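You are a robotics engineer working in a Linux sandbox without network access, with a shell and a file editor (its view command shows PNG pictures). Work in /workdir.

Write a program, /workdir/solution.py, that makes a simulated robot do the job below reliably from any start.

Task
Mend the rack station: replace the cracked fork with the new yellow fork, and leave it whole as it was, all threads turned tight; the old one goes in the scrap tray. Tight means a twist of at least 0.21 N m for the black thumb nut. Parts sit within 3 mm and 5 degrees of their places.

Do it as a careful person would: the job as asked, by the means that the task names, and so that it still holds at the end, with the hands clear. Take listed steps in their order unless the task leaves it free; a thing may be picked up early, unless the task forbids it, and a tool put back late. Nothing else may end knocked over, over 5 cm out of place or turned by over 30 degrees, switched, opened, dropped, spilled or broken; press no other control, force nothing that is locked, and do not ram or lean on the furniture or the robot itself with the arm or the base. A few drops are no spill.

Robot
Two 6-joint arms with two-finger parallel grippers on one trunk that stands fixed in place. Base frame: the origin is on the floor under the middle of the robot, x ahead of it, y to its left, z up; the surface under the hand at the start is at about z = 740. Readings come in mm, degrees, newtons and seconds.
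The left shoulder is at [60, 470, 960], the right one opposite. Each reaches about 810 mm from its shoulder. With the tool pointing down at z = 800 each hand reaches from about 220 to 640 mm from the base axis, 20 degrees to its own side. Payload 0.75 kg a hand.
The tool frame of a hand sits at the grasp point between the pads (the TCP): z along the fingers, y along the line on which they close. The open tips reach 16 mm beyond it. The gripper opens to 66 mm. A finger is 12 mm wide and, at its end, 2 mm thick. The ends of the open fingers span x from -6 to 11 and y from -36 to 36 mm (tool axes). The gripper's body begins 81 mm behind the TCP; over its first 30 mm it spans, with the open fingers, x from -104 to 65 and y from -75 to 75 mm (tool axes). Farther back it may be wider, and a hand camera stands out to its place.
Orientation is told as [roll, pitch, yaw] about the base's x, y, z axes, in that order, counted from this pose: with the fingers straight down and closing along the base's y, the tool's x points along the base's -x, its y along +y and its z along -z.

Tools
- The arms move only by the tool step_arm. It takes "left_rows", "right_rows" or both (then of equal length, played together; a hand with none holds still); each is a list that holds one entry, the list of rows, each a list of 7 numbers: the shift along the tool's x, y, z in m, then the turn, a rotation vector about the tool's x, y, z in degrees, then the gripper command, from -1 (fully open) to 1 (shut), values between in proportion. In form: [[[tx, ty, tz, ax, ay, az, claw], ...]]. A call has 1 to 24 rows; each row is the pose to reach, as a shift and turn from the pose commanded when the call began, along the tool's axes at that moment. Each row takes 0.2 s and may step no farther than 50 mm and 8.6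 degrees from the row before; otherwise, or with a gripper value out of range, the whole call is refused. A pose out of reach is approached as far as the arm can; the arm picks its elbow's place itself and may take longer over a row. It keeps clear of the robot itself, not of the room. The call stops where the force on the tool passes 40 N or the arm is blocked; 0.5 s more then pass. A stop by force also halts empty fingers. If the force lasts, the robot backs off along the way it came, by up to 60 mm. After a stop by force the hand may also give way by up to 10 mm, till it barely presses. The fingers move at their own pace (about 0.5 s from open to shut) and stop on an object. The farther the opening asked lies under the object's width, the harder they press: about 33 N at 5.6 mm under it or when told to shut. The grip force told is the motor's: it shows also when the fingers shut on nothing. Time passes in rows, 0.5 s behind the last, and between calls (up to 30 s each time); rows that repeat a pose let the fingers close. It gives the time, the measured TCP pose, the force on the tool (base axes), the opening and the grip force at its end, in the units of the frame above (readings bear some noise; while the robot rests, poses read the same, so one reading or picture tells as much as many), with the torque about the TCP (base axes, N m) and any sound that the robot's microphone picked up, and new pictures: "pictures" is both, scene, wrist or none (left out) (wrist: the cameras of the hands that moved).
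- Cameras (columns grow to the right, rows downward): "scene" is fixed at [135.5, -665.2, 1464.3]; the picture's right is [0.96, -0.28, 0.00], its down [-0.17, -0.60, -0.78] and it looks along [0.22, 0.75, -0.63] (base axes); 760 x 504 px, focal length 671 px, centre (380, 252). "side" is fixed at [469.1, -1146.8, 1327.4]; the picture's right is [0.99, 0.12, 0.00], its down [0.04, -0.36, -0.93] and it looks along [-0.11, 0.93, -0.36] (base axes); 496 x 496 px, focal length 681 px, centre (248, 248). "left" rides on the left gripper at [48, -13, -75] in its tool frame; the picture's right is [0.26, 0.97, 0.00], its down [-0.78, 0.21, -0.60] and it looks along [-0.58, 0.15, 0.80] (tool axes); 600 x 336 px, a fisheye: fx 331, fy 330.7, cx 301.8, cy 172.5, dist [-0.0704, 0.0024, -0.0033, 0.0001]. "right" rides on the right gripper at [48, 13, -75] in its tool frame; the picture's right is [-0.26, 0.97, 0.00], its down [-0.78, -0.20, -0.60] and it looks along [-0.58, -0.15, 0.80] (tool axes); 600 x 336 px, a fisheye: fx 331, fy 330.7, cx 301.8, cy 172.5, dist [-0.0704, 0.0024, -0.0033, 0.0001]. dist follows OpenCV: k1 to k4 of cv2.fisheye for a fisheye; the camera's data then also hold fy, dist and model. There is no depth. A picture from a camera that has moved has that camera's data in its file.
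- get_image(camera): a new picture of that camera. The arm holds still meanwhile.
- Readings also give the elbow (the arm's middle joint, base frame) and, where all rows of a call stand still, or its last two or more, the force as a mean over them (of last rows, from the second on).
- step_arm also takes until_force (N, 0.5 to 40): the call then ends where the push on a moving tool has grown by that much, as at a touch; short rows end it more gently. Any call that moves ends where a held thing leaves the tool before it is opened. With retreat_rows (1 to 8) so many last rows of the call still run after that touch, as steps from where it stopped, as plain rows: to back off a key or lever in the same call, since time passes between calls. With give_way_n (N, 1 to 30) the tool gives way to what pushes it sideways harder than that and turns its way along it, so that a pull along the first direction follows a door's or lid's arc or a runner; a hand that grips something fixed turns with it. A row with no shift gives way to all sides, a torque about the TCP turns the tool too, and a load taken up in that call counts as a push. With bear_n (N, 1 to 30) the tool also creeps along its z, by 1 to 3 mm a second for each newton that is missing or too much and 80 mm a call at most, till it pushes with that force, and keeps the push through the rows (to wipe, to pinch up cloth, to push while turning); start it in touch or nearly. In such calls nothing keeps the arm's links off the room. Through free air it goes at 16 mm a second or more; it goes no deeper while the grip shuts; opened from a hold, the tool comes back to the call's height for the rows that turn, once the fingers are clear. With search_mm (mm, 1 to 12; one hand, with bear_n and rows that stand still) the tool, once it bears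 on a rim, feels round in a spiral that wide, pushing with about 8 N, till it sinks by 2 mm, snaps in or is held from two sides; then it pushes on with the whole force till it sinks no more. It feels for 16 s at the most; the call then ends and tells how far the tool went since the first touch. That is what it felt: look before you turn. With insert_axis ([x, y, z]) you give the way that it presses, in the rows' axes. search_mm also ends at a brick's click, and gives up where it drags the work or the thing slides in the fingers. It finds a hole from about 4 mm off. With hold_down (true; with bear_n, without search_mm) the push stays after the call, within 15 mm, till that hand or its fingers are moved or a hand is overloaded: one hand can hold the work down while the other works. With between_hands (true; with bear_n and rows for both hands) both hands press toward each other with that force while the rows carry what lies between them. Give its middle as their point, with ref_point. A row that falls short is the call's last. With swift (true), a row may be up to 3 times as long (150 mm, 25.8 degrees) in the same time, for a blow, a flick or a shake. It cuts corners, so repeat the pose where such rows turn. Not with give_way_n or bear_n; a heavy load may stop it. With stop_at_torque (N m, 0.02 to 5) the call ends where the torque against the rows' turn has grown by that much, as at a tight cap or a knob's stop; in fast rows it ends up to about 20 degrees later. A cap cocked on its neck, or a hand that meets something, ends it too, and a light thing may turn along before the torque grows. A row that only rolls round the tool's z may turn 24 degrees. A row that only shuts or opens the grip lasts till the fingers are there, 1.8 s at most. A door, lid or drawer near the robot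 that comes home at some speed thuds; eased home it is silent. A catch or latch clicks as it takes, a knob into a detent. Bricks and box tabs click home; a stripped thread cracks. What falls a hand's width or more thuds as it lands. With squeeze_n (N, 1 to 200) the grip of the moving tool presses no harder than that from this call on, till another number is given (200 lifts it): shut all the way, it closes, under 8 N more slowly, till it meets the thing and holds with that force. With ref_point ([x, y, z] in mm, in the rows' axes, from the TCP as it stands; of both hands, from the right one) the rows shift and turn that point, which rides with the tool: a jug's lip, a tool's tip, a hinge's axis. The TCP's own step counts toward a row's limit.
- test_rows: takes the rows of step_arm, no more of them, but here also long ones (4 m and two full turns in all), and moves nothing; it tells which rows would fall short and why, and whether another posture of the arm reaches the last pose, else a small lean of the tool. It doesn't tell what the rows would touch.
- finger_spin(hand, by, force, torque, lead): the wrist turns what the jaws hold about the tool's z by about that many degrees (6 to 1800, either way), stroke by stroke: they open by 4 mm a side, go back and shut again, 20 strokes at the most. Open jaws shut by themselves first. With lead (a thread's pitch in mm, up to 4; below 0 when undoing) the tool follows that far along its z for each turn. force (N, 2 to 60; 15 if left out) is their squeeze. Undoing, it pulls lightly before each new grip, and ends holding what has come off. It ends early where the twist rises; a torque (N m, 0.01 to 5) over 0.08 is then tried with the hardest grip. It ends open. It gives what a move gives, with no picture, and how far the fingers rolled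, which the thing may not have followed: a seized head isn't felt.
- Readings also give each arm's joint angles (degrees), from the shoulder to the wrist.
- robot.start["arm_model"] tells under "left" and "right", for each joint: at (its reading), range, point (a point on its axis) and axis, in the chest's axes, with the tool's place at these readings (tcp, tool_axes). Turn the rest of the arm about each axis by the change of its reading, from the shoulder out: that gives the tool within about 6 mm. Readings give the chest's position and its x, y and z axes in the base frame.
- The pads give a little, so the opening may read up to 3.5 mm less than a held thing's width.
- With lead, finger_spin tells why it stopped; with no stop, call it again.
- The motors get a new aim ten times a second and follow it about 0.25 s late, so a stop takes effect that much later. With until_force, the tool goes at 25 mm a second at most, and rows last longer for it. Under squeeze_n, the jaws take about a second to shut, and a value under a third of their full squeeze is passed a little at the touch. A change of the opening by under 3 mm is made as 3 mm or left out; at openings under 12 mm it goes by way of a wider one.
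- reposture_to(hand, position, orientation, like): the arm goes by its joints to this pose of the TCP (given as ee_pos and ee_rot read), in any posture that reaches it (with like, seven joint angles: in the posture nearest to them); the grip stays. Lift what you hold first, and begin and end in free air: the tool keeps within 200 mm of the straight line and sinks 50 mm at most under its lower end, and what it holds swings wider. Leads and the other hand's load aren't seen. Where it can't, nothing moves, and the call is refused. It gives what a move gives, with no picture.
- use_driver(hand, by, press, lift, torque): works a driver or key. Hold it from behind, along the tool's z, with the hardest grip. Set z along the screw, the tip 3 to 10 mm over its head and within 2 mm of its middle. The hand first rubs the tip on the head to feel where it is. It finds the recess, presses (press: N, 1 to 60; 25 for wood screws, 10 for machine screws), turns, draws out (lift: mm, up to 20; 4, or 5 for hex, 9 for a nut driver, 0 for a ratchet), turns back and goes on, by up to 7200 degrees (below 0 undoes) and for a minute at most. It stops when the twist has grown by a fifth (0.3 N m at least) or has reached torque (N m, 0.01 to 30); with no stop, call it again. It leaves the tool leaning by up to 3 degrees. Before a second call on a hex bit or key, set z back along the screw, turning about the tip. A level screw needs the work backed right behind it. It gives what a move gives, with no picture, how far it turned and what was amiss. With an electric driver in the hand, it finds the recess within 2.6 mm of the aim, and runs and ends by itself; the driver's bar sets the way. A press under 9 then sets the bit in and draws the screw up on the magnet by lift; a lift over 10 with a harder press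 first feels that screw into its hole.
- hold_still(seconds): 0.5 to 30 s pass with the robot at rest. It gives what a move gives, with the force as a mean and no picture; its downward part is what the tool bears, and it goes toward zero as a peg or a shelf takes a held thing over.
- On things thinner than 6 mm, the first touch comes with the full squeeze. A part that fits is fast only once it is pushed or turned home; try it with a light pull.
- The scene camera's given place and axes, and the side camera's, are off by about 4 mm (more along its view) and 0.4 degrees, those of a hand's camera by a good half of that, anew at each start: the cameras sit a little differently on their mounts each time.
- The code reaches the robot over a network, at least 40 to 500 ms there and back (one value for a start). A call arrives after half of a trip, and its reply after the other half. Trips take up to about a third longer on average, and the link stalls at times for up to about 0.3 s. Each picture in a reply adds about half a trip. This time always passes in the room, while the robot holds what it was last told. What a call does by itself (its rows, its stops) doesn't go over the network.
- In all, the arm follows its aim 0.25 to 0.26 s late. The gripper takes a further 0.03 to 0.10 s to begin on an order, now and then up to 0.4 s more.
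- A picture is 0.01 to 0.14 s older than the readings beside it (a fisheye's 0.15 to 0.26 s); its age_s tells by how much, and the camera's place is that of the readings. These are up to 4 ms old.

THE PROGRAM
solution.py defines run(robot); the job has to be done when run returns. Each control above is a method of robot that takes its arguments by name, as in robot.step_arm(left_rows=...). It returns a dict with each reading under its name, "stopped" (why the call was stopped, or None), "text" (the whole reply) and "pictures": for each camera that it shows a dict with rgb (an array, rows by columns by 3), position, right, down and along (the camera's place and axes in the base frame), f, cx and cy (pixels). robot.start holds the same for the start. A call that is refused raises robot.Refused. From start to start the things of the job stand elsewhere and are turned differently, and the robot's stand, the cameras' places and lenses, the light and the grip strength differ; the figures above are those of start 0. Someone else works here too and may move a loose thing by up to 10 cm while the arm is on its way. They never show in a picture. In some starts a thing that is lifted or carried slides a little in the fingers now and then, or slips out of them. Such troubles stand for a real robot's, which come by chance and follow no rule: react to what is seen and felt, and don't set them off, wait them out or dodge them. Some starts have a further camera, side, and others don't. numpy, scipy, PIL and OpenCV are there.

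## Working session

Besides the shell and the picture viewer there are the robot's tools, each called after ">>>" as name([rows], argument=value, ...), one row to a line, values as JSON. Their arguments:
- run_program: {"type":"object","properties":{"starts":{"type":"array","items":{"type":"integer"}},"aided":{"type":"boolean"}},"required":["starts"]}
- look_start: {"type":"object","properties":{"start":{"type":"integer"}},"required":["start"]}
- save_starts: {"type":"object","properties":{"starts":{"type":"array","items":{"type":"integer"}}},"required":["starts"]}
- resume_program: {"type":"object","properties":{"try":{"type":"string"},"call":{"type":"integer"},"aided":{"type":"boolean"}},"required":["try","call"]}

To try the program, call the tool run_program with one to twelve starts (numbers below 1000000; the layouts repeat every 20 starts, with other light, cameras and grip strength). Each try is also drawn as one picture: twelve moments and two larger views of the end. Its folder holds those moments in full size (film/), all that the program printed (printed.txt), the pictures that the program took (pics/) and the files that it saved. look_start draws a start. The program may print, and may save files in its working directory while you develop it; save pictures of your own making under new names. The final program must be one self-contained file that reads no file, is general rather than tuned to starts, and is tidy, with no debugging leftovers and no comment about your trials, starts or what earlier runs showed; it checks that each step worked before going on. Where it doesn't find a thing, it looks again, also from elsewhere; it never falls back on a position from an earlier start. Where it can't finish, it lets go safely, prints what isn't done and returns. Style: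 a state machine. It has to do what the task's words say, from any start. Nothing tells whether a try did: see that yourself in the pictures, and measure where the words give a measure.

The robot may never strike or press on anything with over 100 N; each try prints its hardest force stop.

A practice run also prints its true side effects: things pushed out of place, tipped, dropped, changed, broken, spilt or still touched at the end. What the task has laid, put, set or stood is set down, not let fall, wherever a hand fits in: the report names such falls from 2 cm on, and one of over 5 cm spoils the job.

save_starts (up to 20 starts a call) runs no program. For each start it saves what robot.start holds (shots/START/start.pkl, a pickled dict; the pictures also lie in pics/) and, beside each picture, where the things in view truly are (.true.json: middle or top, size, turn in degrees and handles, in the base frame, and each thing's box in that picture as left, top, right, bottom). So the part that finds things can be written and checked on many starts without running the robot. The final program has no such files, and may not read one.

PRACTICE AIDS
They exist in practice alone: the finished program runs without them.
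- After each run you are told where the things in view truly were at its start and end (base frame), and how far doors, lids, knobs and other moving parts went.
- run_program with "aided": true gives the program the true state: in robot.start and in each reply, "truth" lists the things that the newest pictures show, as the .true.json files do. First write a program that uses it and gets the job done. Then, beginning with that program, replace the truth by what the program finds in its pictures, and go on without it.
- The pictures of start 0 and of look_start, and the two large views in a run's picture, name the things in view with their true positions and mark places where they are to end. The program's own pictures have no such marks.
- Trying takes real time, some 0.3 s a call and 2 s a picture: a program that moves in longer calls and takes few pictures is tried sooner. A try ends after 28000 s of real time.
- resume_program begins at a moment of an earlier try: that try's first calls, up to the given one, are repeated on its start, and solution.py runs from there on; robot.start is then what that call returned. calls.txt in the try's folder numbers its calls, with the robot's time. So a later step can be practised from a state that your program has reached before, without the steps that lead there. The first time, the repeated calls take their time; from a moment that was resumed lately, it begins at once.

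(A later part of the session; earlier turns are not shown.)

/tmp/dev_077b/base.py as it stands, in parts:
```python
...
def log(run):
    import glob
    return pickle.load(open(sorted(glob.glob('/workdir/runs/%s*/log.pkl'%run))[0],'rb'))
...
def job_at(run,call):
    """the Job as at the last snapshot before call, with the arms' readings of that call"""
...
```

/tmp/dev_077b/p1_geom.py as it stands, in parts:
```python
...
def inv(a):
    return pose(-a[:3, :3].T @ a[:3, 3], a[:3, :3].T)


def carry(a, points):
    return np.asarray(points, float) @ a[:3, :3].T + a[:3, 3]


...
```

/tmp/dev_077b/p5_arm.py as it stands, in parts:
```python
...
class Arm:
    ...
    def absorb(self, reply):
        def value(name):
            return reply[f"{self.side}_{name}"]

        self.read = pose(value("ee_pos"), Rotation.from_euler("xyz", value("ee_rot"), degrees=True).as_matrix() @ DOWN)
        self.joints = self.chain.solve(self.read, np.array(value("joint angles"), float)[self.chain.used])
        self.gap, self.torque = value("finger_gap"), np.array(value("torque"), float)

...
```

>>> run_program(starts=[41,43,44,45,47,48,49,51], aided=true)

```text
start 41: the program ran to its end; ended at 557 s after 153 calls; force stops 0; side effects: none; picture: runs/079_start41/film.png
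truly, at the start (base frame, mm): yellow fork middle [364.0, 124.0, 747.0], turned 131.0 degrees; clamp bar middle [455.0, -10.0, 830.0], turned -90.0 degrees; empty tool holder middle [395.0, -10.0, 831.0], turned -90.0 degrees; black thumb nut middle [455.0, 38.0, 845.0], turned -90.0 degrees; black thumb nut middle [455.0, -58.0, 845.0], turned -90.0 degrees; cracked fork middle [425.0, -10.0, 817.0], turned -90.0 degrees; fork scrap top [440.0, -210.0, 744.0], turned -90.0 degrees; scrap tray middle [440.0, -210.0, 752.0], turned -90.0 degrees; flange disc middle [355.0, -380.0, 744.0], turned -90.0 degrees; long sanding strip middle [460.0, -380.0, 763.0], turned 0.0 degrees; long sanding strip middle [460.0, -418.0, 763.0], turned 0.0 degrees; rack station leaflet middle [637.0, -10.0, 873.0], turned -90.0 degrees
truly, at the end (base frame, mm): yellow fork middle [364.0, 124.0, 747.0], turned 131.0 degrees; clamp bar middle [455.0, -10.0, 830.0], turned -90.0 degrees; empty tool holder middle [308.0, -170.0, 802.0], turned 12.0 degrees; black thumb nut middle [455.0, 38.0, 845.0], turned -90.0 degrees; black thumb nut middle [455.0, -58.0, 845.0], turned -90.0 degrees; cracked fork middle [425.0, -10.0, 817.0], turned -90.0 degrees; fork scrap top [440.0, -210.0, 744.0], turned -90.0 degrees; flange disc middle [355.0, -380.0, 744.0], turned -90.0 degrees; flange disc middle [355.0, -470.0, 744.0], turned -90.0 degrees; long sanding strip middle [460.0, -380.0, 763.0], turned 0.0 degrees; long sanding strip middle [460.0, -418.0, 763.0], turned 0.0 degrees; scrap tray middle [440.0, -210.0, 752.0], turned -90.0 degrees; long sanding strip middle [460.0, -456.0, 763.0], turned 0.0 degrees; slotted hub middle [345.0, -560.0, 758.0], turned -90.0 degrees; long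 sanding strip middle [460.0, -494.0, 763.0], turned 0.0 degrees; long strip rack middle [460.0, -475.0, 747.0], turned -90.0 degrees
grasp: the tool holder has left the hand
not done: the cracked fork is not in the scrap tray
not done: the yellow fork is not on its seat
not done: the tool holder is not on its seat

start 43: the program ran to its end; ended at 422 s after 142 calls; force stops 0; side effects: fork scrap was pushed out of place; picture: runs/079_start43/film.png
truly, at the start (base frame, mm): yellow fork middle [359.0, 84.0, 747.0], turned -91.0 degrees; clamp bar middle [455.0, -60.0, 830.0], turned -90.0 degrees; empty tool holder middle [395.0, -60.0, 831.0], turned -90.0 degrees; black thumb nut middle [455.0, -12.0, 845.0], turned -90.0 degrees; black thumb nut middle [455.0, -108.0, 845.0], turned -90.0 degrees; cracked fork middle [425.0, -60.0, 817.0], turned -90.0 degrees; fork scrap top [440.0, -260.0, 744.0], turned -90.0 degrees; scrap tray middle [440.0, -260.0, 752.0], turned -90.0 degrees; flange disc middle [355.0, -430.0, 744.0], turned -90.0 degrees; rack station leaflet middle [637.0, -60.0, 873.0], turned -90.0 degrees; long sanding strip middle [460.0, -430.0, 763.0], turned 0.0 degrees; long sanding strip middle [460.0, -468.0, 763.0], turned 0.0 degrees
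truly, at the end (base frame, mm): yellow fork middle [359.0, 84.0, 747.0], turned -91.0 degrees; clamp bar middle [455.0, -60.0, 830.0], turned -90.0 degrees; empty tool holder middle [307.0, -225.0, 802.0], turned 180.0 degrees; black thumb nut middle [455.0, -12.0, 845.0], turned -90.0 degrees; black thumb nut middle [455.0, -108.0, 845.0], turned -90.0 degrees; cracked fork middle [425.0, -60.0, 817.0], turned -90.0 degrees; fork scrap top [462.0, -324.0, 744.0], turned -59.0 degrees; flange disc middle [355.0, -430.0, 744.0], turned -90.0 degrees; flange disc middle [355.0, -520.0, 744.0], turned -90.0 degrees; long sanding strip middle [461.0, -432.0, 763.0], turned 0.0 degrees; scrap tray middle [462.0, -324.0, 752.0], turned -59.0 degrees; long sanding strip middle [461.0, -470.0, 763.0], turned 0.0 degrees; long sanding strip middle [461.0, -508.0, 763.0], turned 0.0 degrees; slotted hub middle [345.0, -610.0, 758.0], turned -90.0 degrees; long sanding strip middle [461.0, -546.0, 763.0], turned 0.0 degrees; long strip rack middle [461.0, -527.0, 747.0], turned -90.0 degrees
set_down: the tool holder has left the hand
not done: the cracked fork is not in the scrap tray
not done: the yellow fork is not on its seat
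not done: the tool holder is not on its seat

start 44: the program ran to its end; ended at 1855 s after 742 calls; force stops 0; side effects: none; picture: runs/079_start44/film.png
truly, at the start (base frame, mm): yellow fork middle [355.0, 196.0, 747.0], turned 100.0 degrees; clamp bar middle [405.0, -10.0, 830.0], turned -90.0 degrees; empty tool holder middle [345.0, -10.0, 831.0], turned -90.0 degrees; black thumb nut middle [405.0, 38.0, 845.0], turned -90.0 degrees; black thumb nut middle [405.0, -58.0, 845.0], turned -90.0 degrees; cracked fork middle [375.0, -10.0, 817.0], turned -90.0 degrees; fork scrap top [390.0, -210.0, 744.0], turned -90.0 degrees; scrap tray middle [390.0, -210.0, 752.0], turned -90.0 degrees; rack station leaflet middle [587.0, -10.0, 873.0], turned -90.0 degrees; flange disc middle [305.0, -380.0, 744.0], turned -90.0 degrees; long sanding strip middle [410.0, -380.0, 763.0], turned 0.0 degrees
truly, at the end (base frame, mm): yellow fork middle [375.0, -10.0, 817.0], turned -90.0 degrees; clamp bar middle [405.0, -11.0, 830.0], turned -90.0 degrees; empty tool holder middle [271.0, -161.0, 763.0], turned 2.0 degrees; black thumb nut middle [405.0, 38.0, 845.0], turned -90.0 degrees; black thumb nut middle [405.0, -58.0, 846.0], turned 71.0 degrees; cracked fork middle [385.0, -210.0, 751.0], turned -90.0 degrees; fork scrap top [390.0, -210.0, 744.0], turned -90.0 degrees; flange disc middle [305.0, -380.0, 744.0], turned -90.0 degrees; long sanding strip middle [410.0, -380.0, 763.0], turned 0.0 degrees; flange disc middle [305.0, -470.0, 744.0], turned -90.0 degrees; long sanding strip middle [410.0, -418.0, 763.0], turned 0.0 degrees; long sanding strip middle [410.0, -456.0, 763.0], turned 0.0 degrees; scrap tray middle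 [390.0, -210.0, 752.0], turned -90.0 degrees; long sanding strip middle [410.0, -494.0, 763.0], turned 0.0 degrees; slotted hub middle [295.0, -560.0, 758.0], turned -90.0 degrees; long strip rack middle [410.0, -475.0, 747.0], turned -90.0 degrees
set_down: the tool holder has left the hand
set_down: the left nut has left the hand
grasp: the left nut has left the hand
choose: no hand can move the tool holder
choose: no hand can move the tool holder
choose: no hand can move the tool holder
not done: the tool holder is not on its seat

start 45: the program ran to its end; ended at 339 s after 103 calls; force stops 0; side effects: none; picture: runs/079_start45/film.png
truly, at the start (base frame, mm): yellow fork middle [348.0, 30.0, 747.0], turned -92.0 degrees; clamp bar middle [455.0, -60.0, 830.0], turned -90.0 degrees; empty tool holder middle [395.0, -60.0, 831.0], turned -90.0 degrees; black thumb nut middle [455.0, -12.0, 845.0], turned -90.0 degrees; black thumb nut middle [455.0, -108.0, 845.0], turned -90.0 degrees; cracked fork middle [425.0, -60.0, 817.0], turned -90.0 degrees; fork scrap top [440.0, -260.0, 744.0], turned -90.0 degrees; rack station leaflet middle [637.0, -60.0, 873.0], turned -90.0 degrees; scrap tray middle [440.0, -260.0, 752.0], turned -90.0 degrees; flange disc middle [355.0, -430.0, 744.0], turned -90.0 degrees; long sanding strip middle [460.0, -430.0, 763.0], turned 0.0 degrees
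truly, at the end (base frame, mm): yellow fork middle [348.0, 30.0, 747.0], turned -92.0 degrees; clamp bar middle [455.0, -60.0, 830.0], turned -90.0 degrees; empty tool holder middle [292.0, -208.0, 802.0], turned 1.0 degrees; black thumb nut middle [455.0, -12.0, 845.0], turned -90.0 degrees; black thumb nut middle [455.0, -108.0, 845.0], turned -90.0 degrees; cracked fork middle [425.0, -60.0, 817.0], turned -90.0 degrees; fork scrap top [440.0, -260.0, 744.0], turned -90.0 degrees; flange disc middle [355.0, -430.0, 744.0], turned -90.0 degrees; scrap tray middle [440.0, -260.0, 752.0], turned -90.0 degrees; flange disc middle [355.0, -520.0, 744.0], turned -90.0 degrees; long sanding strip middle [460.0, -430.0, 763.0], turned 0.0 degrees; long sanding strip middle [460.0, -468.0, 763.0], turned 0.0 degrees; long sanding strip middle [460.0, -506.0, 763.0], turned 0.0 degrees; slotted hub middle [345.0, -610.0, 758.0], turned -90.0 degrees; long sanding strip middle [460.0, -544.0, 763.0], turned 0.0 degrees; long strip rack middle [460.0, -525.0, 747.0], turned -90.0 degrees
grasp: the tool holder has left the hand
not done: the cracked fork is not in the scrap tray
not done: the yellow fork is not on its seat
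not done: the tool holder is not on its seat

start 47: the program ran to its end; ended at 381 s after 134 calls; force stops 0; side effects: none; picture: runs/079_start47/film.png
truly, at the start (base frame, mm): yellow fork middle [398.0, 127.0, 747.0], turned -159.0 degrees; clamp bar middle [455.0, -60.0, 830.0], turned -90.0 degrees; empty tool holder middle [395.0, -60.0, 831.0], turned -90.0 degrees; black thumb nut middle [455.0, -12.0, 845.0], turned -90.0 degrees; black thumb nut middle [455.0, -108.0, 845.0], turned -90.0 degrees; cracked fork middle [425.0, -60.0, 817.0], turned -90.0 degrees; fork scrap top [351.0, -102.0, 744.0], turned -177.0 degrees; scrap tray middle [351.0, -102.0, 752.0], turned -177.0 degrees; rack station leaflet middle [606.0, -107.0, 873.0], turned -89.0 degrees; long sanding strip middle [460.0, -430.0, 763.0], turned 0.0 degrees; flange disc middle [355.0, -430.0, 744.0], turned -90.0 degrees; long sanding strip middle [460.0, -468.0, 763.0], turned 0.0 degrees; long sanding strip middle [460.0, -506.0, 763.0], turned 0.0 degrees; flange disc middle [355.0, -520.0, 744.0], turned -90.0 degrees; long strip rack middle [460.0, -525.0, 747.0], turned -90.0 degrees; long sanding strip middle [460.0, -544.0, 763.0], turned 0.0 degrees
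truly, at the end (base frame, mm): yellow fork middle [398.0, 127.0, 747.0], turned -159.0 degrees; clamp bar middle [455.0, -60.0, 830.0], turned -90.0 degrees; empty tool holder middle [320.0, -346.0, 802.0], turned -91.0 degrees; black thumb nut middle [455.0, -12.0, 845.0], turned -90.0 degrees; black thumb nut middle [455.0, -108.0, 845.0], turned -90.0 degrees; cracked fork middle [425.0, -60.0, 817.0], turned -90.0 degrees; fork scrap top [351.0, -102.0, 744.0], turned -177.0 degrees; flange disc middle [355.0, -430.0, 744.0], turned -90.0 degrees; long sanding strip middle [460.0, -430.0, 763.0], turned 0.0 degrees; flange disc middle [355.0, -520.0, 744.0], turned -90.0 degrees; long sanding strip middle [460.0, -468.0, 763.0], turned 0.0 degrees; scrap tray middle [351.0, -102.0, 752.0], turned -177.0 degrees; long sanding strip middle [460.0, -506.0, 763.0], turned 0.0 degrees; slotted hub middle [345.0, -610.0, 758.0], turned -90.0 degrees; long sanding strip middle [460.0, -544.0, 763.0], turned 0.0 degrees; long strip rack middle [460.0, -525.0, 747.0], turned -90.0 degrees
set_down: the tool holder has left the hand
not done: the cracked fork is not in the scrap tray
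not done: the yellow fork is not on its seat
not done: the tool holder is not on its seat

start 48: the program ran to its end; ended at 461 s after 188 calls; force stops 0; side effects: fork holder is still touched; picture: runs/079_start48/film.png
truly, at the start (base frame, mm): yellow fork middle [399.0, 42.0, 747.0], turned -124.0 degrees; clamp bar middle [405.0, -110.0, 830.0], turned -90.0 degrees; empty tool holder middle [345.0, -110.0, 831.0], turned -90.0 degrees; black thumb nut middle [405.0, -62.0, 845.0], turned -90.0 degrees; black thumb nut middle [405.0, -158.0, 845.0], turned -90.0 degrees; cracked fork middle [375.0, -110.0, 817.0], turned -90.0 degrees; fork scrap top [390.0, -310.0, 744.0], turned -90.0 degrees; scrap tray middle [390.0, -310.0, 752.0], turned -90.0 degrees; long sanding strip middle [410.0, -480.0, 763.0], turned 0.0 degrees; flange disc middle [305.0, -480.0, 744.0], turned -90.0 degrees; rack station leaflet middle [587.0, -110.0, 873.0], turned -90.0 degrees; long sanding strip middle [410.0, -518.0, 763.0], turned 0.0 degrees; long sanding strip middle [410.0, -556.0, 763.0], turned 0.0 degrees; flange disc middle [305.0, -570.0, 744.0], turned -90.0 degrees
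truly, at the end (base frame, mm): yellow fork middle [399.0, 42.0, 747.0], turned -124.0 degrees; clamp bar middle [405.0, -110.0, 830.0], turned -90.0 degrees; empty tool holder middle [-146.0, -310.0, 856.0], turned 125.0 degrees; black thumb nut middle [405.0, -62.0, 845.0], turned -90.0 degrees; black thumb nut middle [405.0, -158.0, 845.0], turned -90.0 degrees; cracked fork middle [375.0, -110.0, 817.0], turned -90.0 degrees; fork scrap top [390.0, -310.0, 744.0], turned -90.0 degrees
set_down: the tool holder has left the hand
set_down: the tool holder does not come to stand
set_down: there is no room for the tool holder
set_down: there is no room for the tool holder
set_down: there is no room for the tool holder
set_down: there is no room for the tool holder
set_down: there is no room for the tool holder
set_down: there is no room for the tool holder
set_down: there is no room for the tool holder
set_down: there is no room for the tool holder
set_down: there is no room for the tool holder
set_down: there is no room for the tool holder
set_down: there is no room for the tool holder
set_down: there is no room for the tool holder
set_down: there is no room for the tool holder
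set_down: there is no room for the tool holder
set_down: there is no room for the tool holder
set_down: there is no room for the tool holder
set_down: there is no room for the tool holder
set_down: there is no room for the tool holder
set_down: there is no room for the tool holder
set_down: there is no room for the tool holder
set_down: there is no room for the tool holder
set_down: there is no room for the tool holder
set_down: there is no room for the tool holder
set_down: there is no room for the tool holder
set_down: there is no room for the tool holder
set_down: there is no room for the tool holder
not done: the cracked fork is not in the scrap tray
not done: the yellow fork is not on its seat
not done: the tool holder is not on its seat

start 49: the program ran to its end; ended at 1516 s after 618 calls; force stops 0; side effects: none; picture: runs/079_start49/film.png
truly, at the start (base frame, mm): yellow fork middle [360.0, 143.0, 747.0], turned -91.0 degrees; clamp bar middle [405.0, -10.0, 830.0], turned -90.0 degrees; empty tool holder middle [345.0, -10.0, 831.0], turned -90.0 degrees; black thumb nut middle [405.0, 38.0, 845.0], turned -90.0 degrees; black thumb nut middle [405.0, -58.0, 845.0], turned -90.0 degrees; cracked fork middle [375.0, -10.0, 817.0], turned -90.0 degrees; fork scrap top [390.0, -210.0, 744.0], turned -90.0 degrees; scrap tray middle [390.0, -210.0, 752.0], turned -90.0 degrees; rack station leaflet middle [587.0, -10.0, 873.0], turned -90.0 degrees; long sanding strip middle [410.0, -380.0, 763.0], turned 0.0 degrees; flange disc middle [305.0, -380.0, 744.0], turned -90.0 degrees; long sanding strip middle [410.0, -418.0, 763.0], turned 0.0 degrees; long sanding strip middle [410.0, -456.0, 763.0], turned 0.0 degrees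; flange disc middle [305.0, -470.0, 744.0], turned -90.0 degrees
truly, at the end (base frame, mm): yellow fork middle [375.0, -10.0, 817.0], turned -90.0 degrees; clamp bar middle [405.0, -11.0, 830.0], turned -90.0 degrees; empty tool holder middle [279.0, -157.0, 763.0], turned 178.0 degrees; black thumb nut middle [405.0, 38.0, 845.0], turned -60.0 degrees; black thumb nut middle [405.0, -58.0, 846.0], turned 63.0 degrees; cracked fork middle [387.0, -211.0, 751.0], turned -89.0 degrees; fork scrap top [390.0, -212.0, 744.0], turned -89.0 degrees; flange disc middle [305.0, -380.0, 744.0], turned -90.0 degrees; flange disc middle [305.0, -470.0, 744.0], turned -90.0 degrees; long sanding strip middle [410.0, -380.0, 763.0], turned 0.0 degrees; long sanding strip middle [410.0, -418.0, 763.0], turned 0.0 degrees; long sanding strip middle [410.0, -456.0, 763.0], turned 0.0 degrees; scrap tray middle [390.0, -212.0, 752.0], turned -89.0 degrees; slotted hub middle [295.0, -560.0, 758.0], turned -90.0 degrees; long sanding strip middle [410.0, -494.0, 763.0], turned 0.0 degrees; long strip rack middle [410.0, -475.0, 747.0], turned -90.0 degrees
set_down: the tool holder has left the hand
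choose: no hand can move the tool holder
choose: no hand can move the tool holder
choose: no hand can move the tool holder
not done: the tool holder is not on its seat

start 51: the program ran to its end; ended at 233 s after 81 calls; force stops 0; side effects: none; picture: runs/079_start51/film.png
truly, at the start (base frame, mm): yellow fork middle [416.0, 124.0, 747.0], turned 19.0 degrees; clamp bar middle [405.0, -60.0, 830.0], turned -90.0 degrees; empty tool holder middle [345.0, -60.0, 831.0], turned -90.0 degrees; black thumb nut middle [405.0, -12.0, 845.0], turned -90.0 degrees; black thumb nut middle [405.0, -108.0, 845.0], turned -90.0 degrees; cracked fork middle [375.0, -60.0, 817.0], turned -90.0 degrees; fork scrap top [390.0, -260.0, 744.0], turned -90.0 degrees; scrap tray middle [390.0, -260.0, 752.0], turned -90.0 degrees; rack station leaflet middle [587.0, -60.0, 873.0], turned -90.0 degrees; long sanding strip middle [410.0, -430.0, 763.0], turned 0.0 degrees; flange disc middle [305.0, -430.0, 744.0], turned -90.0 degrees
truly, at the end (base frame, mm): yellow fork middle [416.0, 124.0, 747.0], turned 19.0 degrees; clamp bar middle [405.0, -60.0, 830.0], turned -90.0 degrees; empty tool holder middle [260.0, -193.0, 802.0], turned -90.0 degrees; black thumb nut middle [405.0, -12.0, 845.0], turned -90.0 degrees; black thumb nut middle [405.0, -108.0, 845.0], turned -90.0 degrees; cracked fork middle [375.0, -60.0, 817.0], turned -90.0 degrees; fork scrap top [390.0, -260.0, 744.0], turned -90.0 degrees; flange disc middle [305.0, -430.0, 744.0], turned -90.0 degrees; scrap tray middle [390.0, -260.0, 752.0], turned -90.0 degrees; long sanding strip middle [410.0, -430.0, 763.0], turned 0.0 degrees; flange disc middle [305.0, -520.0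, 744.0], turned -90.0 degrees; long sanding strip middle [410.0, -468.0, 763.0], turned 0.0 degrees; long sanding strip middle [410.0, -506.0, 763.0], turned 0.0 degrees; long sanding strip middle [410.0, -544.0, 763.0], turned 0.0 degrees; long strip rack middle [410.0, -525.0, 747.0], turned -90.0 degrees; slotted hub middle [295.0, -610.0, 758.0], turned -90.0 degrees
set_down: the tool holder has left the hand
not done: the cracked fork is not in the scrap tray
not done: the yellow fork is not on its seat
not done: the tool holder is not on its seat
```

```bash
cd /workdir; for s in 43 48; do echo "=== $s"; grep -v "RECOVER" runs/079_start$s/out.txt | cut -c1-170 | head -70; done
```

```text
=== 43
8 == the tool holder right grip [0] ~0 540 SEAT -> TABLE [-163.5 -285.8] t=17
29   held 0.70 284 [ 3.3 -0.7 -0.9  0.6  2.8 -0.5] true-belief [ 0  0 -1] yaw -0 tilt 3/3
34   DROP the tool holder at [-138  -61   18]
36   SETBACK Setback('the tool holder has left the hand')
38 SEARCH
46   shows the scrap tray ['0.00/101', '0.04/201'] MISSING
56   shows the scrap tray ['0.00/101', '0.04/201', '0.07/170', '0.04/152', '0.02/150'] MISSING
56   truth ['empty tool holder [ -66 -106   21] yaw -136 tilt 90', 'scrap tray [   7 -264   12] yaw -59 tilt 0']
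56 SEARCH
58   pick tray 0.72 (array([ 459.2, -322.7]), 30)
58   truth ['empty tool holder [ -66 -106   21] yaw -136 tilt 90']
58 SEARCH
64   hint 1 (array([ -67, -105,   20]), 90) 31s
70   ident 3 0.69 [ -66 -105   20] tip 90 true-belief [0 0 1] yaw 0 tilt 90/90 33s
70   FOUND the tool holder ASTRAY
70   truth ['empty tool holder [ -66 -106   21] yaw -136 tilt 90']
70   cpu 69.80
70 == the tool holder right grip lay 0 leans 53 38 ~38 433 ASTRAY -> TABLE [-149.1 -165.8] t=192
109 SEARCH
116   shows the yellow fork ['0.00/0', '0.40/259'] MISSING
126   see l 0.75 827 [-5.  -4.  -1.6  0.1  0.1  0.4]
126   hint 1 (array([-147, -167,   59]), 1) 28s
140   ident 3 0.67 [-148 -166   62] tip 0 true-belief [0 1 0] yaw -3 tilt 0/0 27s
140   FOUND the tool holder TABLE
140   truth []
140   cpu 62.61
140 RETIRE
142 END t=422 setbacks 2 ['the cracked fork', 'the yellow fork', 'the tool holder']
=== 48
8 == the tool holder right grip [0] ~0 473 SEAT -> TABLE [-149.3 -285.3] t=16
39   DROP the tool holder at [-141 -139   18]
41   SETBACK Setback('the tool holder has left the hand')
43 SEARCH
55   hint 1 None 26s
55   hint 2 (array([-184, -252,   19]), 91) 26s
61   ident 3 0.61 [-184 -251   20] tip 90 true-belief [0 1 1] yaw 0 tilt 90/90 33s
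63   hint 3 None 35s
63   FOUND the tool holder ASTRAY
63   truth ['empty tool holder [-184 -250   21] yaw 100 tilt 90']
63   cpu 123.57
63 == the tool holder right grip lay 90 leans 20 20 ~70 638 ASTRAY -> TABLE [-128.8  -43.1] t=185
75   held 0.60 233 [  3.8   0.1  -8.6  -0.  -10.2  -0.2] true-belief [0 0 0] yaw 0 tilt 100/79
117   held 0.63 173 [ 14.8  -0.2 -16.6   0.  -24.6   0.2] true-belief [ 2  1 -1] yaw -1 tilt 114/65
122   SETBACK Setback('the tool holder does not come to stand')
124   SETBACK Setback('there is no room for the tool holder')
126   SETBACK Setback('there is no room for the tool holder')
128   SETBACK Setback('there is no room for the tool holder')
130   SETBACK Setback('there is no room for the tool holder')
132   SETBACK Setback('there is no room for the tool holder')
134   SETBACK Setback('there is no room for the tool holder')
136   SETBACK Setback('there is no room for the tool holder')
138   SETBACK Setback('there is no room for the tool holder')
140   SETBACK Setback('there is no room for the tool holder')
142   SETBACK Setback('there is no room for the tool holder')
144   SETBACK Setback('there is no room for the tool holder')
146   SETBACK Setback('there is no room for the tool holder')
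148   SETBACK Setback('there is no room for the tool holder')
150   SETBACK Setback('there is no room for the tool holder')
152   SETBACK Setback('there is no room for the tool holder')
154   SETBACK Setback('there is no room for the tool holder')
156   SETBACK Setback('there is no room for the tool holder')
158   SETBACK Setback('there is no room for the tool holder')
160   SETBACK Setback('there is no room for the tool holder')
162   SETBACK Setback('there is no room for the tool holder')
163   ! out of reach
164   SETBACK Setback('there is no room for the tool holder')
165   ! out of reach
166   SETBACK Setback('there is no room for the tool holder')
167   ! out of reach
168   SETBACK Setback('there is no room for the tool holder')
169   ! out of reach
170   SETBACK Setback('there is no room for the tool holder')
171   ! out of reach
172   SETBACK Setback('there is no room for the tool holder')
173   ! out of reach
174   SETBACK Setback('there is no room for the tool holder')
174 RETIRE
175   ! out of reach
186   ! out of reach
187   ! out of reach
188   ! out of reach
188 END t=461 setbacks 28 ['the cracked fork', 'the yellow fork', 'the tool holder']
```

```bash
cd /workdir; for s in 41 44 45 47 49 51; do echo "=== $s"; grep -v "RECOVER\|cpu" runs/079_start$s/out.txt | cut -c1-150 | head -22; done
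```

```text
=== 41
7 == the tool holder right grip [2] ~20 501 SEAT -> TABLE [-165.7 -284.6] t=16
25   DROP the tool holder at [-126   -8   15]
27   SETBACK Setback('the tool holder has left the hand')
29 SEARCH
38   shows the scrap tray ['0.59/188', '0.58/201'] 
38   hint 1 None 28s
38   hint 2 None 33s
40   hint 3 (array([-198,  -95,   17]), 89) 35s
48   ident 3 0.72 [-199  -93   21] tip 90 true-belief [1 1 0] yaw -0 tilt 90/90 32s
48   FOUND the tool holder ASTRAY
48   truth ['empty tool holder [-199  -92   21] yaw -18 tilt 90', 'scrap tray [ -15 -200   12] yaw -90 tilt 0']
48 == the tool holder right grip lay 90 leans 19 19 ~78 691 ASTRAY -> TABLE [-146.1  -90.1] t=189
61   holder 0.52 258 [ 0.  -0.1 -0. ] 
77 SEARCH
86   hint 1 (array([-165, -150,   21]), 90) 25s
94   ident 3 0.69 [-165 -150   20] tip 90 true-belief [1 1 0] yaw 3 tilt 90/90 21s
94   FOUND the tool holder ASTRAY
94   truth ['empty tool holder [-164 -150   21] yaw -18 tilt 90', 'scrap tray [ -15 -200   12] yaw -90 tilt 0']
94 == the tool holder right grip lay 0 leans 26 70 ~70 664 ASTRAY -> TABLE [-150.4 -164.6] t=360
123   held 0.41 293 [0. 0. 0. 0. 0. 0.] true-belief [ 2  3 -2] yaw 0 tilt 2/0
125   held 0.42 292 [ 0.1  0.1 -0.   0.  -0.   0.1] true-belief [ 2  3 -2] yaw 0 tilt 2/0
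129   ! out of reach
=== 44
8 == the tool holder right grip [0] ~0 551 SEAT -> TABLE [-150.9 -284.5] t=18
30   DROP the tool holder at [-133  -37   16]
32   SETBACK Setback('the tool holder has left the hand')
34 SEARCH
46   shows the right nut ['0.60/29', '0.00/0'] 
46   hint 1 None 25s
46   hint 2 (array([-133, -152,   22]), 90) 31s
55   ident 3 0.71 [-133 -152   22] tip 90 true-belief [0 1 0] yaw 87 tilt 90/90 42s
55   FOUND the tool holder ASTRAY
55   truth ['empty tool holder [-134 -151   23] yaw 2 tilt 90', 'scrap tray [ -15 -200   12] yaw -90 tilt 0']
55 == the right nut right grip [] ~0 546 SEAT -> TABLE [-119.8   75.4] t=169
131 == the left nut left grip [] ~0 557 SEAT -> TABLE [ 30.5 149.9] t=372
192   ! stopped in row 4 (left hand): the held thing left the tool; the commanded pose is now the  
192   SETBACK Setback('the left nut has left the hand')
194 SEARCH
200   hint 1 (array([  4, 117,  10]), 175) 7s
207   ident 3 0.82 [  5 117   9] tip 180 true-belief [0 0 0] yaw 0 tilt 180/0 21s
207   FOUND the left nut ASTRAY
207   truth ['empty tool holder [-134 -151   23] yaw 2 tilt 90', 'black thumb nut [  5 117   9] yaw 23 tilt 180', 'scrap tray [ -15 -200   12] yaw -90
207 == the left nut left grip lay 95 leans 36 49 ~36 557 ASTRAY -> TABLE [-39.  135.1] t=576
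215   nut 0.87 83 [-0.6  0.2 -0. ] 
225   held 0.72 57 [-0.7  0.1  0.5 -0.1  3.1  0. ] true-belief [ 0  0 -2] yaw 0 tilt 179/4
=== 45
8 == the tool holder right grip [0] ~0 538 SEAT -> TABLE [-164.7 -285.2] t=16
24   DROP the tool holder at [-120   -4   21]
26   SETBACK Setback('the tool holder has left the hand')
28 SEARCH
37   hint 1 None 28s
37   hint 2 (array([-186,  -96,   20]), 90) 33s
46   ident 3 0.74 [-186  -95   21] tip 90 true-belief [1 1 0] yaw -0 tilt 90/90 32s
46   FOUND the tool holder ASTRAY
46   truth ['empty tool holder [-186  -95   21] yaw -12 tilt 90']
46 == the tool holder right grip lay 0 leans 24 70 ~70 636 ASTRAY -> TABLE [-164.9 -150.2] t=135
80   ! out of reach
81 SEARCH
82   ! out of reach
91   hint 1 (array([-163, -149,   62]), 1) 29s
101   ident 3 0.70 [-163 -149   62] tip 0 true-belief [ 1  1 -1] yaw 0 tilt 0/0 27s
101   FOUND the tool holder TABLE
101   truth []
101 RETIRE
103 END t=338 setbacks 2 ['the cracked fork', 'the yellow fork', 'the tool holder']
=== 47
10 == the tool holder right grip [0] ~0 535 SEAT -> TABLE [-132.8 -286. ] t=19
30   DROP the tool holder at [-130  -10   15]
32   SETBACK Setback('the tool holder has left the hand')
34 SEARCH
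44   hint 1 (array([-131,   -5,   68]), 0) 32s
52   see l 0.80 530 [-0.6 -0.4 -2.  -0.1 -0.4  0.5]
56   ident 3 0.74 [-131   -5   66] tip 0 true-belief [ 1  0 -1] yaw 0 tilt 0/0 37s
56   FOUND the tool holder ASTRAY
56   truth []
56 == the tool holder right grip lay 0 leans 0 0 ~0 535 ASTRAY -> TABLE [-132.8 -286. ] t=154
102 SEARCH
109   hint 1 (array([-134, -287,   62]), 1) 21s
131   ident 3 0.71 [-134 -287   62] tip 0 true-belief [0 1 0] yaw 0 tilt 0/0 28s
131   FOUND the tool holder TABLE
131   truth []
131 RETIRE
134 END t=380 setbacks 2 ['the cracked fork', 'the yellow fork', 'the tool holder']
=== 49
10 == the tool holder right grip [1] ~0 550 SEAT -> TABLE [-147.9 -286.1] t=23
32   held 0.71 214 [-8.1 -0.6 -0.6  0.5 -7.5  0.4] true-belief [0 0 0] yaw -1 tilt 8/8
34   DROP the tool holder at [-131  -35   14]
36   SETBACK Setback('the tool holder has left the hand')
38 SEARCH
52   shows the right nut ['0.51/53', '0.00/0'] 
52   hint 1 None 26s
52   hint 2 (array([-126, -149,   21]), 89) 32s
62   ident 3 0.69 [-126 -147   22] tip 90 true-belief [0 1 0] yaw -69 tilt 90/90 38s
62   FOUND the tool holder ASTRAY
62   truth ['empty tool holder [-126 -147   23] yaw 178 tilt 90']
62 == the right nut right grip [] ~0 550 SEAT -> TABLE [-120.6   74.1] t=194
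143 == the left nut left grip [] ~0 559 SEAT -> TABLE [ -1.7 225. ] t=413
224 == the clamp bar left grip [4] ~28 513 SEAT -> TABLE [-136.4  194. ] t=610
267 == the cracked fork right grip [0] ~20 535 SEAT -> TRAY [  11.2 -202.4] t=708
296 == the yellow fork left grip [0] ~20 544 TABLE -> SEAT [0. 0.] t=780
308 LOWER_ON
325   placed [ 0.8 -0.5  0.   0.  -0.  -0.1] true-belief [-1  0  0] yaw 0 tilt 0/0
325 == the clamp bar left grip [4] ~28 513 TABLE -> SEAT [0. 0.] t=853
345 LOWER_ON
367   placed [ 0.7 -0.4  0.  -0.   0.  -0. ] true-belief [-1 -1  0] yaw 0 tilt 0/0
367 == the left nut left grip [0] ~0 559 TABLE -> SEAT [ 0. 48.] t=948
=== 51
8 == the tool holder right grip [4] ~0 513 SEAT -> TABLE [-165.5 -284.7] t=17
43   DROP the tool holder at [-145 -140   19]
45   SETBACK Setback('the tool holder has left the hand')
47 SEARCH
61   hint 1 (array([-146, -132,   62]), 1) 28s
78   ident 3 0.68 [-146 -133   62] tip 0 true-belief [ 1  1 -1] yaw 2 tilt 0/0 29s
78   FOUND the tool holder TABLE
78   truth []
78 RETIRE
81 END t=232 setbacks 1 ['the cracked fork', 'the yellow fork', 'the tool holder']
```

```bash
cd /workdir; cat > /tmp/n10.py <<'E'
exec(open('/workdir/dev/base.py').read())
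np.set_printoptions(precision=0,suppress=True,linewidth=220)
run=sys.argv[1]; a,b=int(sys.argv[2]),int(sys.argv[3])
L=log(run); J,_=job_at(run,a); S=J.station
for i,e in enumerate(L):
    if i<=a or i>b or e is None: continue
    n,k,r=e
    if n=='step_arm':
        side='right' if 'right_rows' in k else 'left'; arm=J.arms[side=='right']; arm.absorb(r); t=inv(S)@arm.tool
        print(i,side[0],len(k[side+'_rows'][0]),t[:3,3],'z',t[:3,2]*100,'x',t[:3,0]*100,'gap',arm.gap,'F',np.array(r[side+'_ft_force']),r.get('sound') or '',(r['stopped'] or '')[:60],r['time_s'])
    else: print(i,k,[(t['name'][:9],carry(inv(S),t['centre']).astype(int).tolist(),int(t['yaw']),int(t['tilt'])) for t in r.get('truth',[]) if t['name'] in('scrap tray','empty tool holder')])
E
python /tmp/n10.py 079_start43 26 47
```

```text
27 r 6 [-122.    2.   99.] z [  -1.   -1. -100.] x [-50. -87.   1.] gap 29.4 F [ 2.  3. -6.]   71.1
28 r 6 [-129.    3.   99.] z [  -0.   -1. -100.] x [-50. -87.   1.] gap 29.4 F [ 2.  5. -6.]   73.0
29 {'camera': 'right'} [('empty too', [-127, -4, 86], -89, 3), ('scrap tra', [-11, -202, 12], -90, 0)]
30 r 5 [-130.   -3.   94.] z [   1.    4. -100.] x [-50. -87.  -4.] gap 29.4 F [ 3.  4. -6.]   76.0
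31 r 4 [-132.  -15.   92.] z [   1.    4. -100.] x [-49. -87.  -4.] gap 29.4 F [ 3.  4. -6.]   77.5
32 r 4 [-133.  -26.   94.] z [   1.    4. -100.] x [-50. -87.  -4.] gap 29.4 F [ 4.  3. -5.]   79.1
33 r 5 [-133.  -37.   93.] z [   1.    4. -100.] x [-49. -87.  -4.] gap 29.4 F [ 2.  3. -6.]   80.8
34 r 5 [-136.  -49.   93.] z [   1.    4. -100.] x [-50. -86.  -4.] gap 29.4 F [2. 4. 0.]   82.4
35 r 8 [-135.  -59.  100.] z [   2.    6. -100.] x [-50. -86.  -6.] gap 24.4 F [ 2.  3. -0.]   84.9
36 r 2 [-135.  -59.  100.] z [   2.    6. -100.] x [-50. -86.  -6.] gap 24.4 F [ 2.  4. -1.]   86.0
37 r 2 [-136.  -60.  100.] z [   2.    5. -100.] x [-50. -86.  -6.] gap 66.1 F [ 1.  2. -1.]   87.2
38 r 9 [-135.  -60.  153.] z [   2.    6. -100.] x [-50. -87.  -6.] gap 66.1 F [-0. -0. -2.]   89.7
39 r 4 [-136.  -61.  167.] z [   2.    6. -100.] x [-50. -87.  -6.] gap 66.1 F [-0.  1. -3.]   91.3
40 r 4 [-138.  -68.  165.] z [   2.    6. -100.] x [-50. -87.  -7.] gap 66.1 F [ 1.  4. -0.]   92.7
41 r 4 [-141.  -78.  167.] z [   2.    6. -100.] x [-50. -87.  -6.] gap 66.1 F [ 2.  3. -0.]   94.2
42 r 12 [-224. -274.  293.] z [   1.    1. -100.] x [-51. -86.  -1.] gap 66.1 F [1. 2. 0.]   97.2
43 r 10 [-201. -101.  176.] z [   0.   -1. -100.] x [-70. -71.   0.] gap 66.1 F [-1. -3. -0.]   100.1
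44 {'camera': 'right'} [('empty too', [-63, -108, 21], -136, 90), ('scrap tra', [10, -266, 12], -59, 0)]
45 r 16 [-176.    4.  176.] z [  -0.   -1. -100.] x [-71.  71.  -1.] gap 66.1 F [-2. -4. -0.]   104.6
46 {'camera': 'right'} [('empty too', [-63, -108, 21], -136, 90), ('scrap tra', [10, -266, 12], -59, 0)]
47 r 6 [-153.  -51.  177.] z [   0.   -0. -100.] x [-91.  42.  -0.] gap 66.1 F [ 2.  4. -0.]   108.4
```

View /workdir/runs/079_start43/film.png

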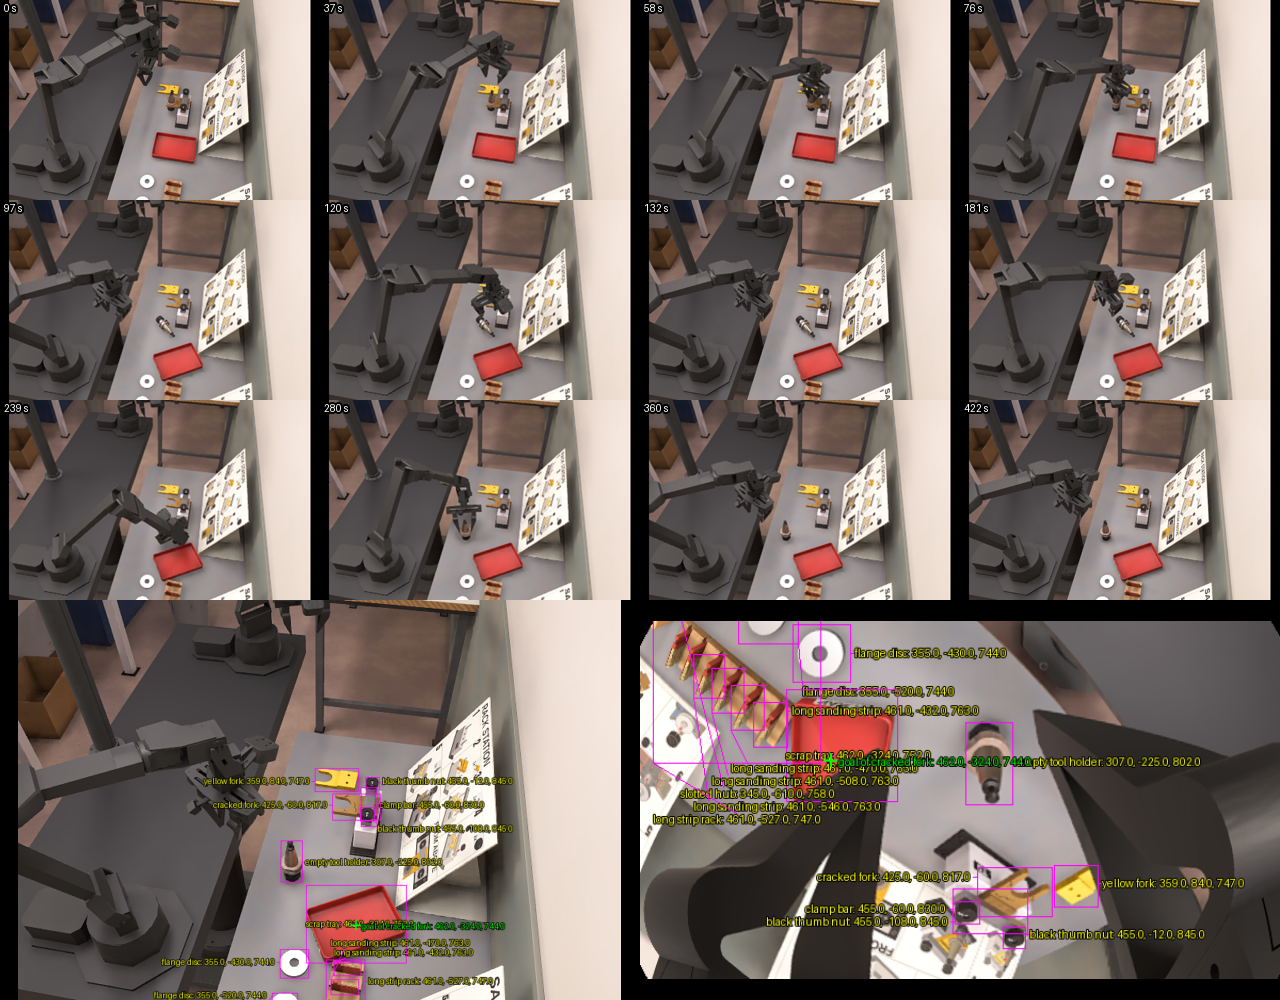

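```bash
cd /workdir; cat dev/xh2.py; cat runs/051*/out.txt | cut -c1-160 | head -50; cat dev/slips.py | head -20
```

```text
def EXP(J):
    rng=np.random.default_rng(int(abs(REC.start['left_ee_pos'][0])*10))
    J.survey(); H=J.kit.holder; J.choose(); m=J.move; arm=m.arm
    m.target=J.station@pose((-160,-40 if arm.side=='right' else 20,0))
    J.approach(); J.grasp(); J.set_down()
    def th(): return [t for t in REC.last['truth'] if 'holder' in t['name']][0]
    for k in range(14):
        h=HEIGHTS[k%len(HEIGHTS)]; long=k//len(HEIGHTS)%2
        m.start=H.at; J.move=m
        while J.approach() is not State.GRASP: m.start=H.at
        J.shut_on(); J.held=inv(arm.tool)@H.at; t0=arm.tool; home=m.target[:2,3]-H.at[:2,3]
        a=np.arctan2(*(home/15+rng.normal(size=2))[::-1]); d=np.array([np.cos(a),np.sin(a),0])*11.5
        arm.go(raised(t0,h),pace=4.); arm.go(pose(d)@raised(t0,h),pace=12.); b=th()
        send=REC.r.step_arm; key=arm.side+'_rows'; first=int(rng.integers(0,3))
        class R:
            Refused=REC.Refused
            def step_arm(s,**kw):
                for r in kw[key][0][first:first+(9 if long else 2)]: r[6]=1-2*30.6/66
                return REC.step_arm(**kw)
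        arm.robot=R(); arm.go(pose(2*d)@raised(t0,h),pace=12.); arm.robot=REC; c=th(); arm.send([arm.aim]*4); e=th(); g=arm.gap
        arm.fingers_to(66); arm.send([arm.aim]*4); f=th()
        say('DROP h',b['centre'][2]-802,'long',long,'row',first,'dir',(arm.tool[:3,:3].T@d)[:2],'tilt',c['tilt'],e['tilt'],f['tilt'],'gap',g,'moved',(arm.tool[:3,:3].T@(np.array(f['centre'])-b['centre']))[:2])
        if f['tilt']>30: return
        at=J.station@inv(J.S0)@upright(*f['centre'][:2],740,f['yaw']+90); H.at=upright(*at[:2,3],740,yaw_of(at)); H.place=Place.TABLE
        arm.go(drawn_up(arm.tool,90),pace=15.)
14 == the tool holder right grip [1] ~0 576 SEAT -> TABLE [-160.  -40.] t=33
35   held 0.67 220 [-13.6  -1.1  -0.5   0.9 -12.5   0.8] true-belief [ 0 -2  0] yaw -1 tilt 14/13
35   see r 0.89 197 [-0.3 -2.1 -0.1 -0.1  0.2 -0.2]
49 == the tool holder right grip [1] ~0 576 TABLE -> TABLE [-160.  -40.] t=113
64 DROP h 5.00 long 0 row 1 dir [ 4.7 10.5] tilt 9 9 0 gap 26.80 moved [1.4 3.3]
65 == the tool holder right grip [1] ~0 576 TABLE -> TABLE [-160.  -40.] t=142
81 DROP h 15.00 long 0 row 2 dir [ -1.  -11.5] tilt 95 91 91 gap 24.30 moved [ 143.4 -114. ]
81 END t=173 setbacks 0 ['the cracked fork', 'the yellow fork', 'the tool holder']
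12 == the tool holder right grip [1] ~0 552 SEAT -> TABLE [-160.  -40.] t=22
33   held 0.62 210 [-9.5 -0.7  0.4  0.5 -8.4  0.6] true-belief [0 0 0] yaw -1 tilt 10/9
48 == the tool holder right grip [1] ~0 552 TABLE -> TABLE [-160.  -40.] t=102
66 DROP h 7.00 long 0 row 2 dir [ 2.8 11.2] tilt 8 8 0 gap 26.40 moved [0.9 6.3]
67 == the tool holder right grip [1] ~0 552 TABLE -> TABLE [-160.  -40.] t=144
82 DROP h 15.00 long 0 row 1 dir [11.4  1.6] tilt 0 0 0 gap 23.80 moved [2.6 1.3]
83 == the tool holder right grip [1] ~0 552 TABLE -> TABLE [-160.  -40.] t=174
97 DROP h 23.00 long 0 row 2 dir [-10.7   4.3] tilt 1 1 0 gap 23.80 moved [-9.3  4.1]
98 == the tool holder right grip [1] ~0 552 TABLE -> TABLE [-160.  -40.] t=201
113 DROP h 6.00 long 1 row 1 dir [-8.9 -7.3] tilt 0 1 0 gap 25.70 moved [-1.9 -3.2]
114 == the tool holder right grip [1] ~0 552 TABLE -> TABLE [-160.  -40.] t=230
129 DROP h 16.00 long 1 row 1 dir [10.2 -5.3] tilt 0 0 0 gap 24.50 moved [ 2.1 -0.3]
130 == the tool holder right grip [1] ~0 552 TABLE -> TABLE [-160.  -40.] t=260
144 DROP h 25.00 long 1 row 0 dir [-11.4   1.6] tilt 92 90 90 gap 24.00 moved [108.6  31.9]
144 END t=283 setbacks 0 ['the cracked fork', 'the yellow fork', 'the tool holder']
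9 == the tool holder right grip [0] ~0 468 SEAT -> TABLE [-160.  -40.] t=18
45 == the tool holder right grip [0] ~0 468 TABLE -> TABLE [-160.  -40.] t=96
60 DROP h 7.00 long 0 row 1 dir [-10.   -5.6] tilt 2 2 0 gap 24.50 moved [-1.8 -1.2]
61 == the tool holder right grip [0] ~0 468 TABLE -> TABLE [-160.  -40.] t=129
76 DROP h 17.00 long 0 row 2 dir [11.1 -3. ] tilt 1 3 0 gap 24.50 moved [6.9 3. ]
77 == the tool holder right grip [0] ~0 468 TABLE -> TABLE [-160.  -40.] t=161
92 DROP h 23.00 long 0 row 1 dir [-11.    3.3] tilt 0 0 0 gap 24.10 moved [-3.   0.7]
93 == the tool holder right grip [0] ~0 468 TABLE -> TABLE [-160.  -40.] t=193
110 DROP h 5.00 long 1 row 2 dir [-5.3 10.2] tilt 1 2 0 gap 26.90 moved [-1.5  6.9]
111 == the tool holder right grip [0] ~0 468 TABLE -> TABLE [-160.  -40.] t=233
128 DROP h 17.00 long 1 row 1 dir [10.1 -5.5] tilt 1 3 0 gap 24.10 moved [ 1.2 -0.5]
129 == the tool holder right grip [0] ~0 468 TABLE -> TABLE [-160.  -40.] t=273
144 DROP h 26.00 long 1 row 0 dir [ 6.4 -9.6] tilt 2 5 0 gap 23.50 moved [0.3 0. ]
145 == the tool holder right grip [0] ~0 468 TABLE -> TABLE [-160.  -40.] t=304
160 DROP h 7.00 long 0 row 0 dir [ -4.5 -10.6] tilt 1 1 0 gap 27.50 moved [-5.  -8.7]
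161 == the tool holder right grip [0] ~0 468 TABLE -> TABLE [-160.  -40.] t=335
177 DROP h 17.00 long 0 row 1 dir [ 8.3 -7.9] tilt 4 4 0 gap 24.10 moved [ 2.9 -1.5]
178 == the tool holder right grip [0] ~0 468 TABLE -> TABLE [-160.  -40.] t=371
193 DROP h 23.00 long 0 row 2 dir [-8.4  7.8] tilt 0 0 0 gap 24.10 moved [-5.7  5.8]
194 == the tool holder right grip [0] ~0 468 TABLE -> TABLE [-160.  -40.] t=403
209 DROP h 6.00 long 1 row 2 dir [-5.3 10.2] tilt 0 0 0 gap 26.90 moved [-5.6 10.2]
210 == the tool holder right grip [0] ~0 468 TABLE -> TABLE [-160.  -40.] t=435
226 DROP h 18.00 long 1 row 2 dir [10.9  3.6] tilt 0 1 0 gap 24.50 moved [8.2 3.6]
227 == the tool holder right grip [0] ~0 468 TABLE -> TABLE [-160.  -40.] t=470
243 DROP h 26.00 long 1 row 0 dir [  3.9 -10.8] tilt 3 6 0 gap 24.10 moved [-0.5  0.4]
244 == the tool holder right grip [0] ~0 468 TABLE -> TABLE [-160.  -40.] t=506
259 DROP h 6.00 long 0 row 2 dir [-4.  10.8] tilt 4 4 0 gap 26.90 moved [-2.1  6.8]
import pickle,glob,numpy as np,sys
for d in sorted(glob.glob('/workdir/runs/0[3-9]*')):
    if d[-12:].split('/')[-1][:3] in('036','037','038','039','041','042','043') or d.split('/')[-1][:3]<(sys.argv[1] if len(sys.argv)>1 else '0'): continue
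    try: L=pickle.load(open(d+'/log.pkl','rb'))
    except: continue
    for i,e in enumerate(L):
        if e and e[2].get('stopped') and 'left the tool' in e[2]['stopped']:
            s='left' if 'left_rows' in e[1] else 'right'; j=i-1
            while L[j][0]!='step_arm': j-=1
            a,b=L[j][2],e[2]
            if not a.get('truth'): continue
            t=min([t for t in a['truth'] if any(w in t['name'] for w in('thumb','fork','holder','bar')) and 'scrap' not in t['name']],key=lambda t:np.linalg.norm(np.array(t['centre'])-a[s+'_ee_pos']))
            off=np.array(t['centre'])-a[s+'_ee_pos']; exp=np.array(b[s+'_ee_pos'])+off; o=[]
            for r in (b,L[i+1][2],L[i+3][2]):
                c=[u for u in r['truth'] if u['name']==t['name'] and not any(u['centre']==v.get('centre') for v in a['truth'] if v is not t)]
                o+=[((np.array(u['centre'])-exp).astype(int).tolist(),u['tilt']) for u in c]
            print(d.split('/')[-1],i,t['name'][-9:],'z',int(exp[2]),'yaw',b[s+'_ee_rot'][2],'row',b['stopped'][15:17],'/',len(e[1][s+'_rows'][0]),'gap',b[s+'_finger_gap'],o)
```

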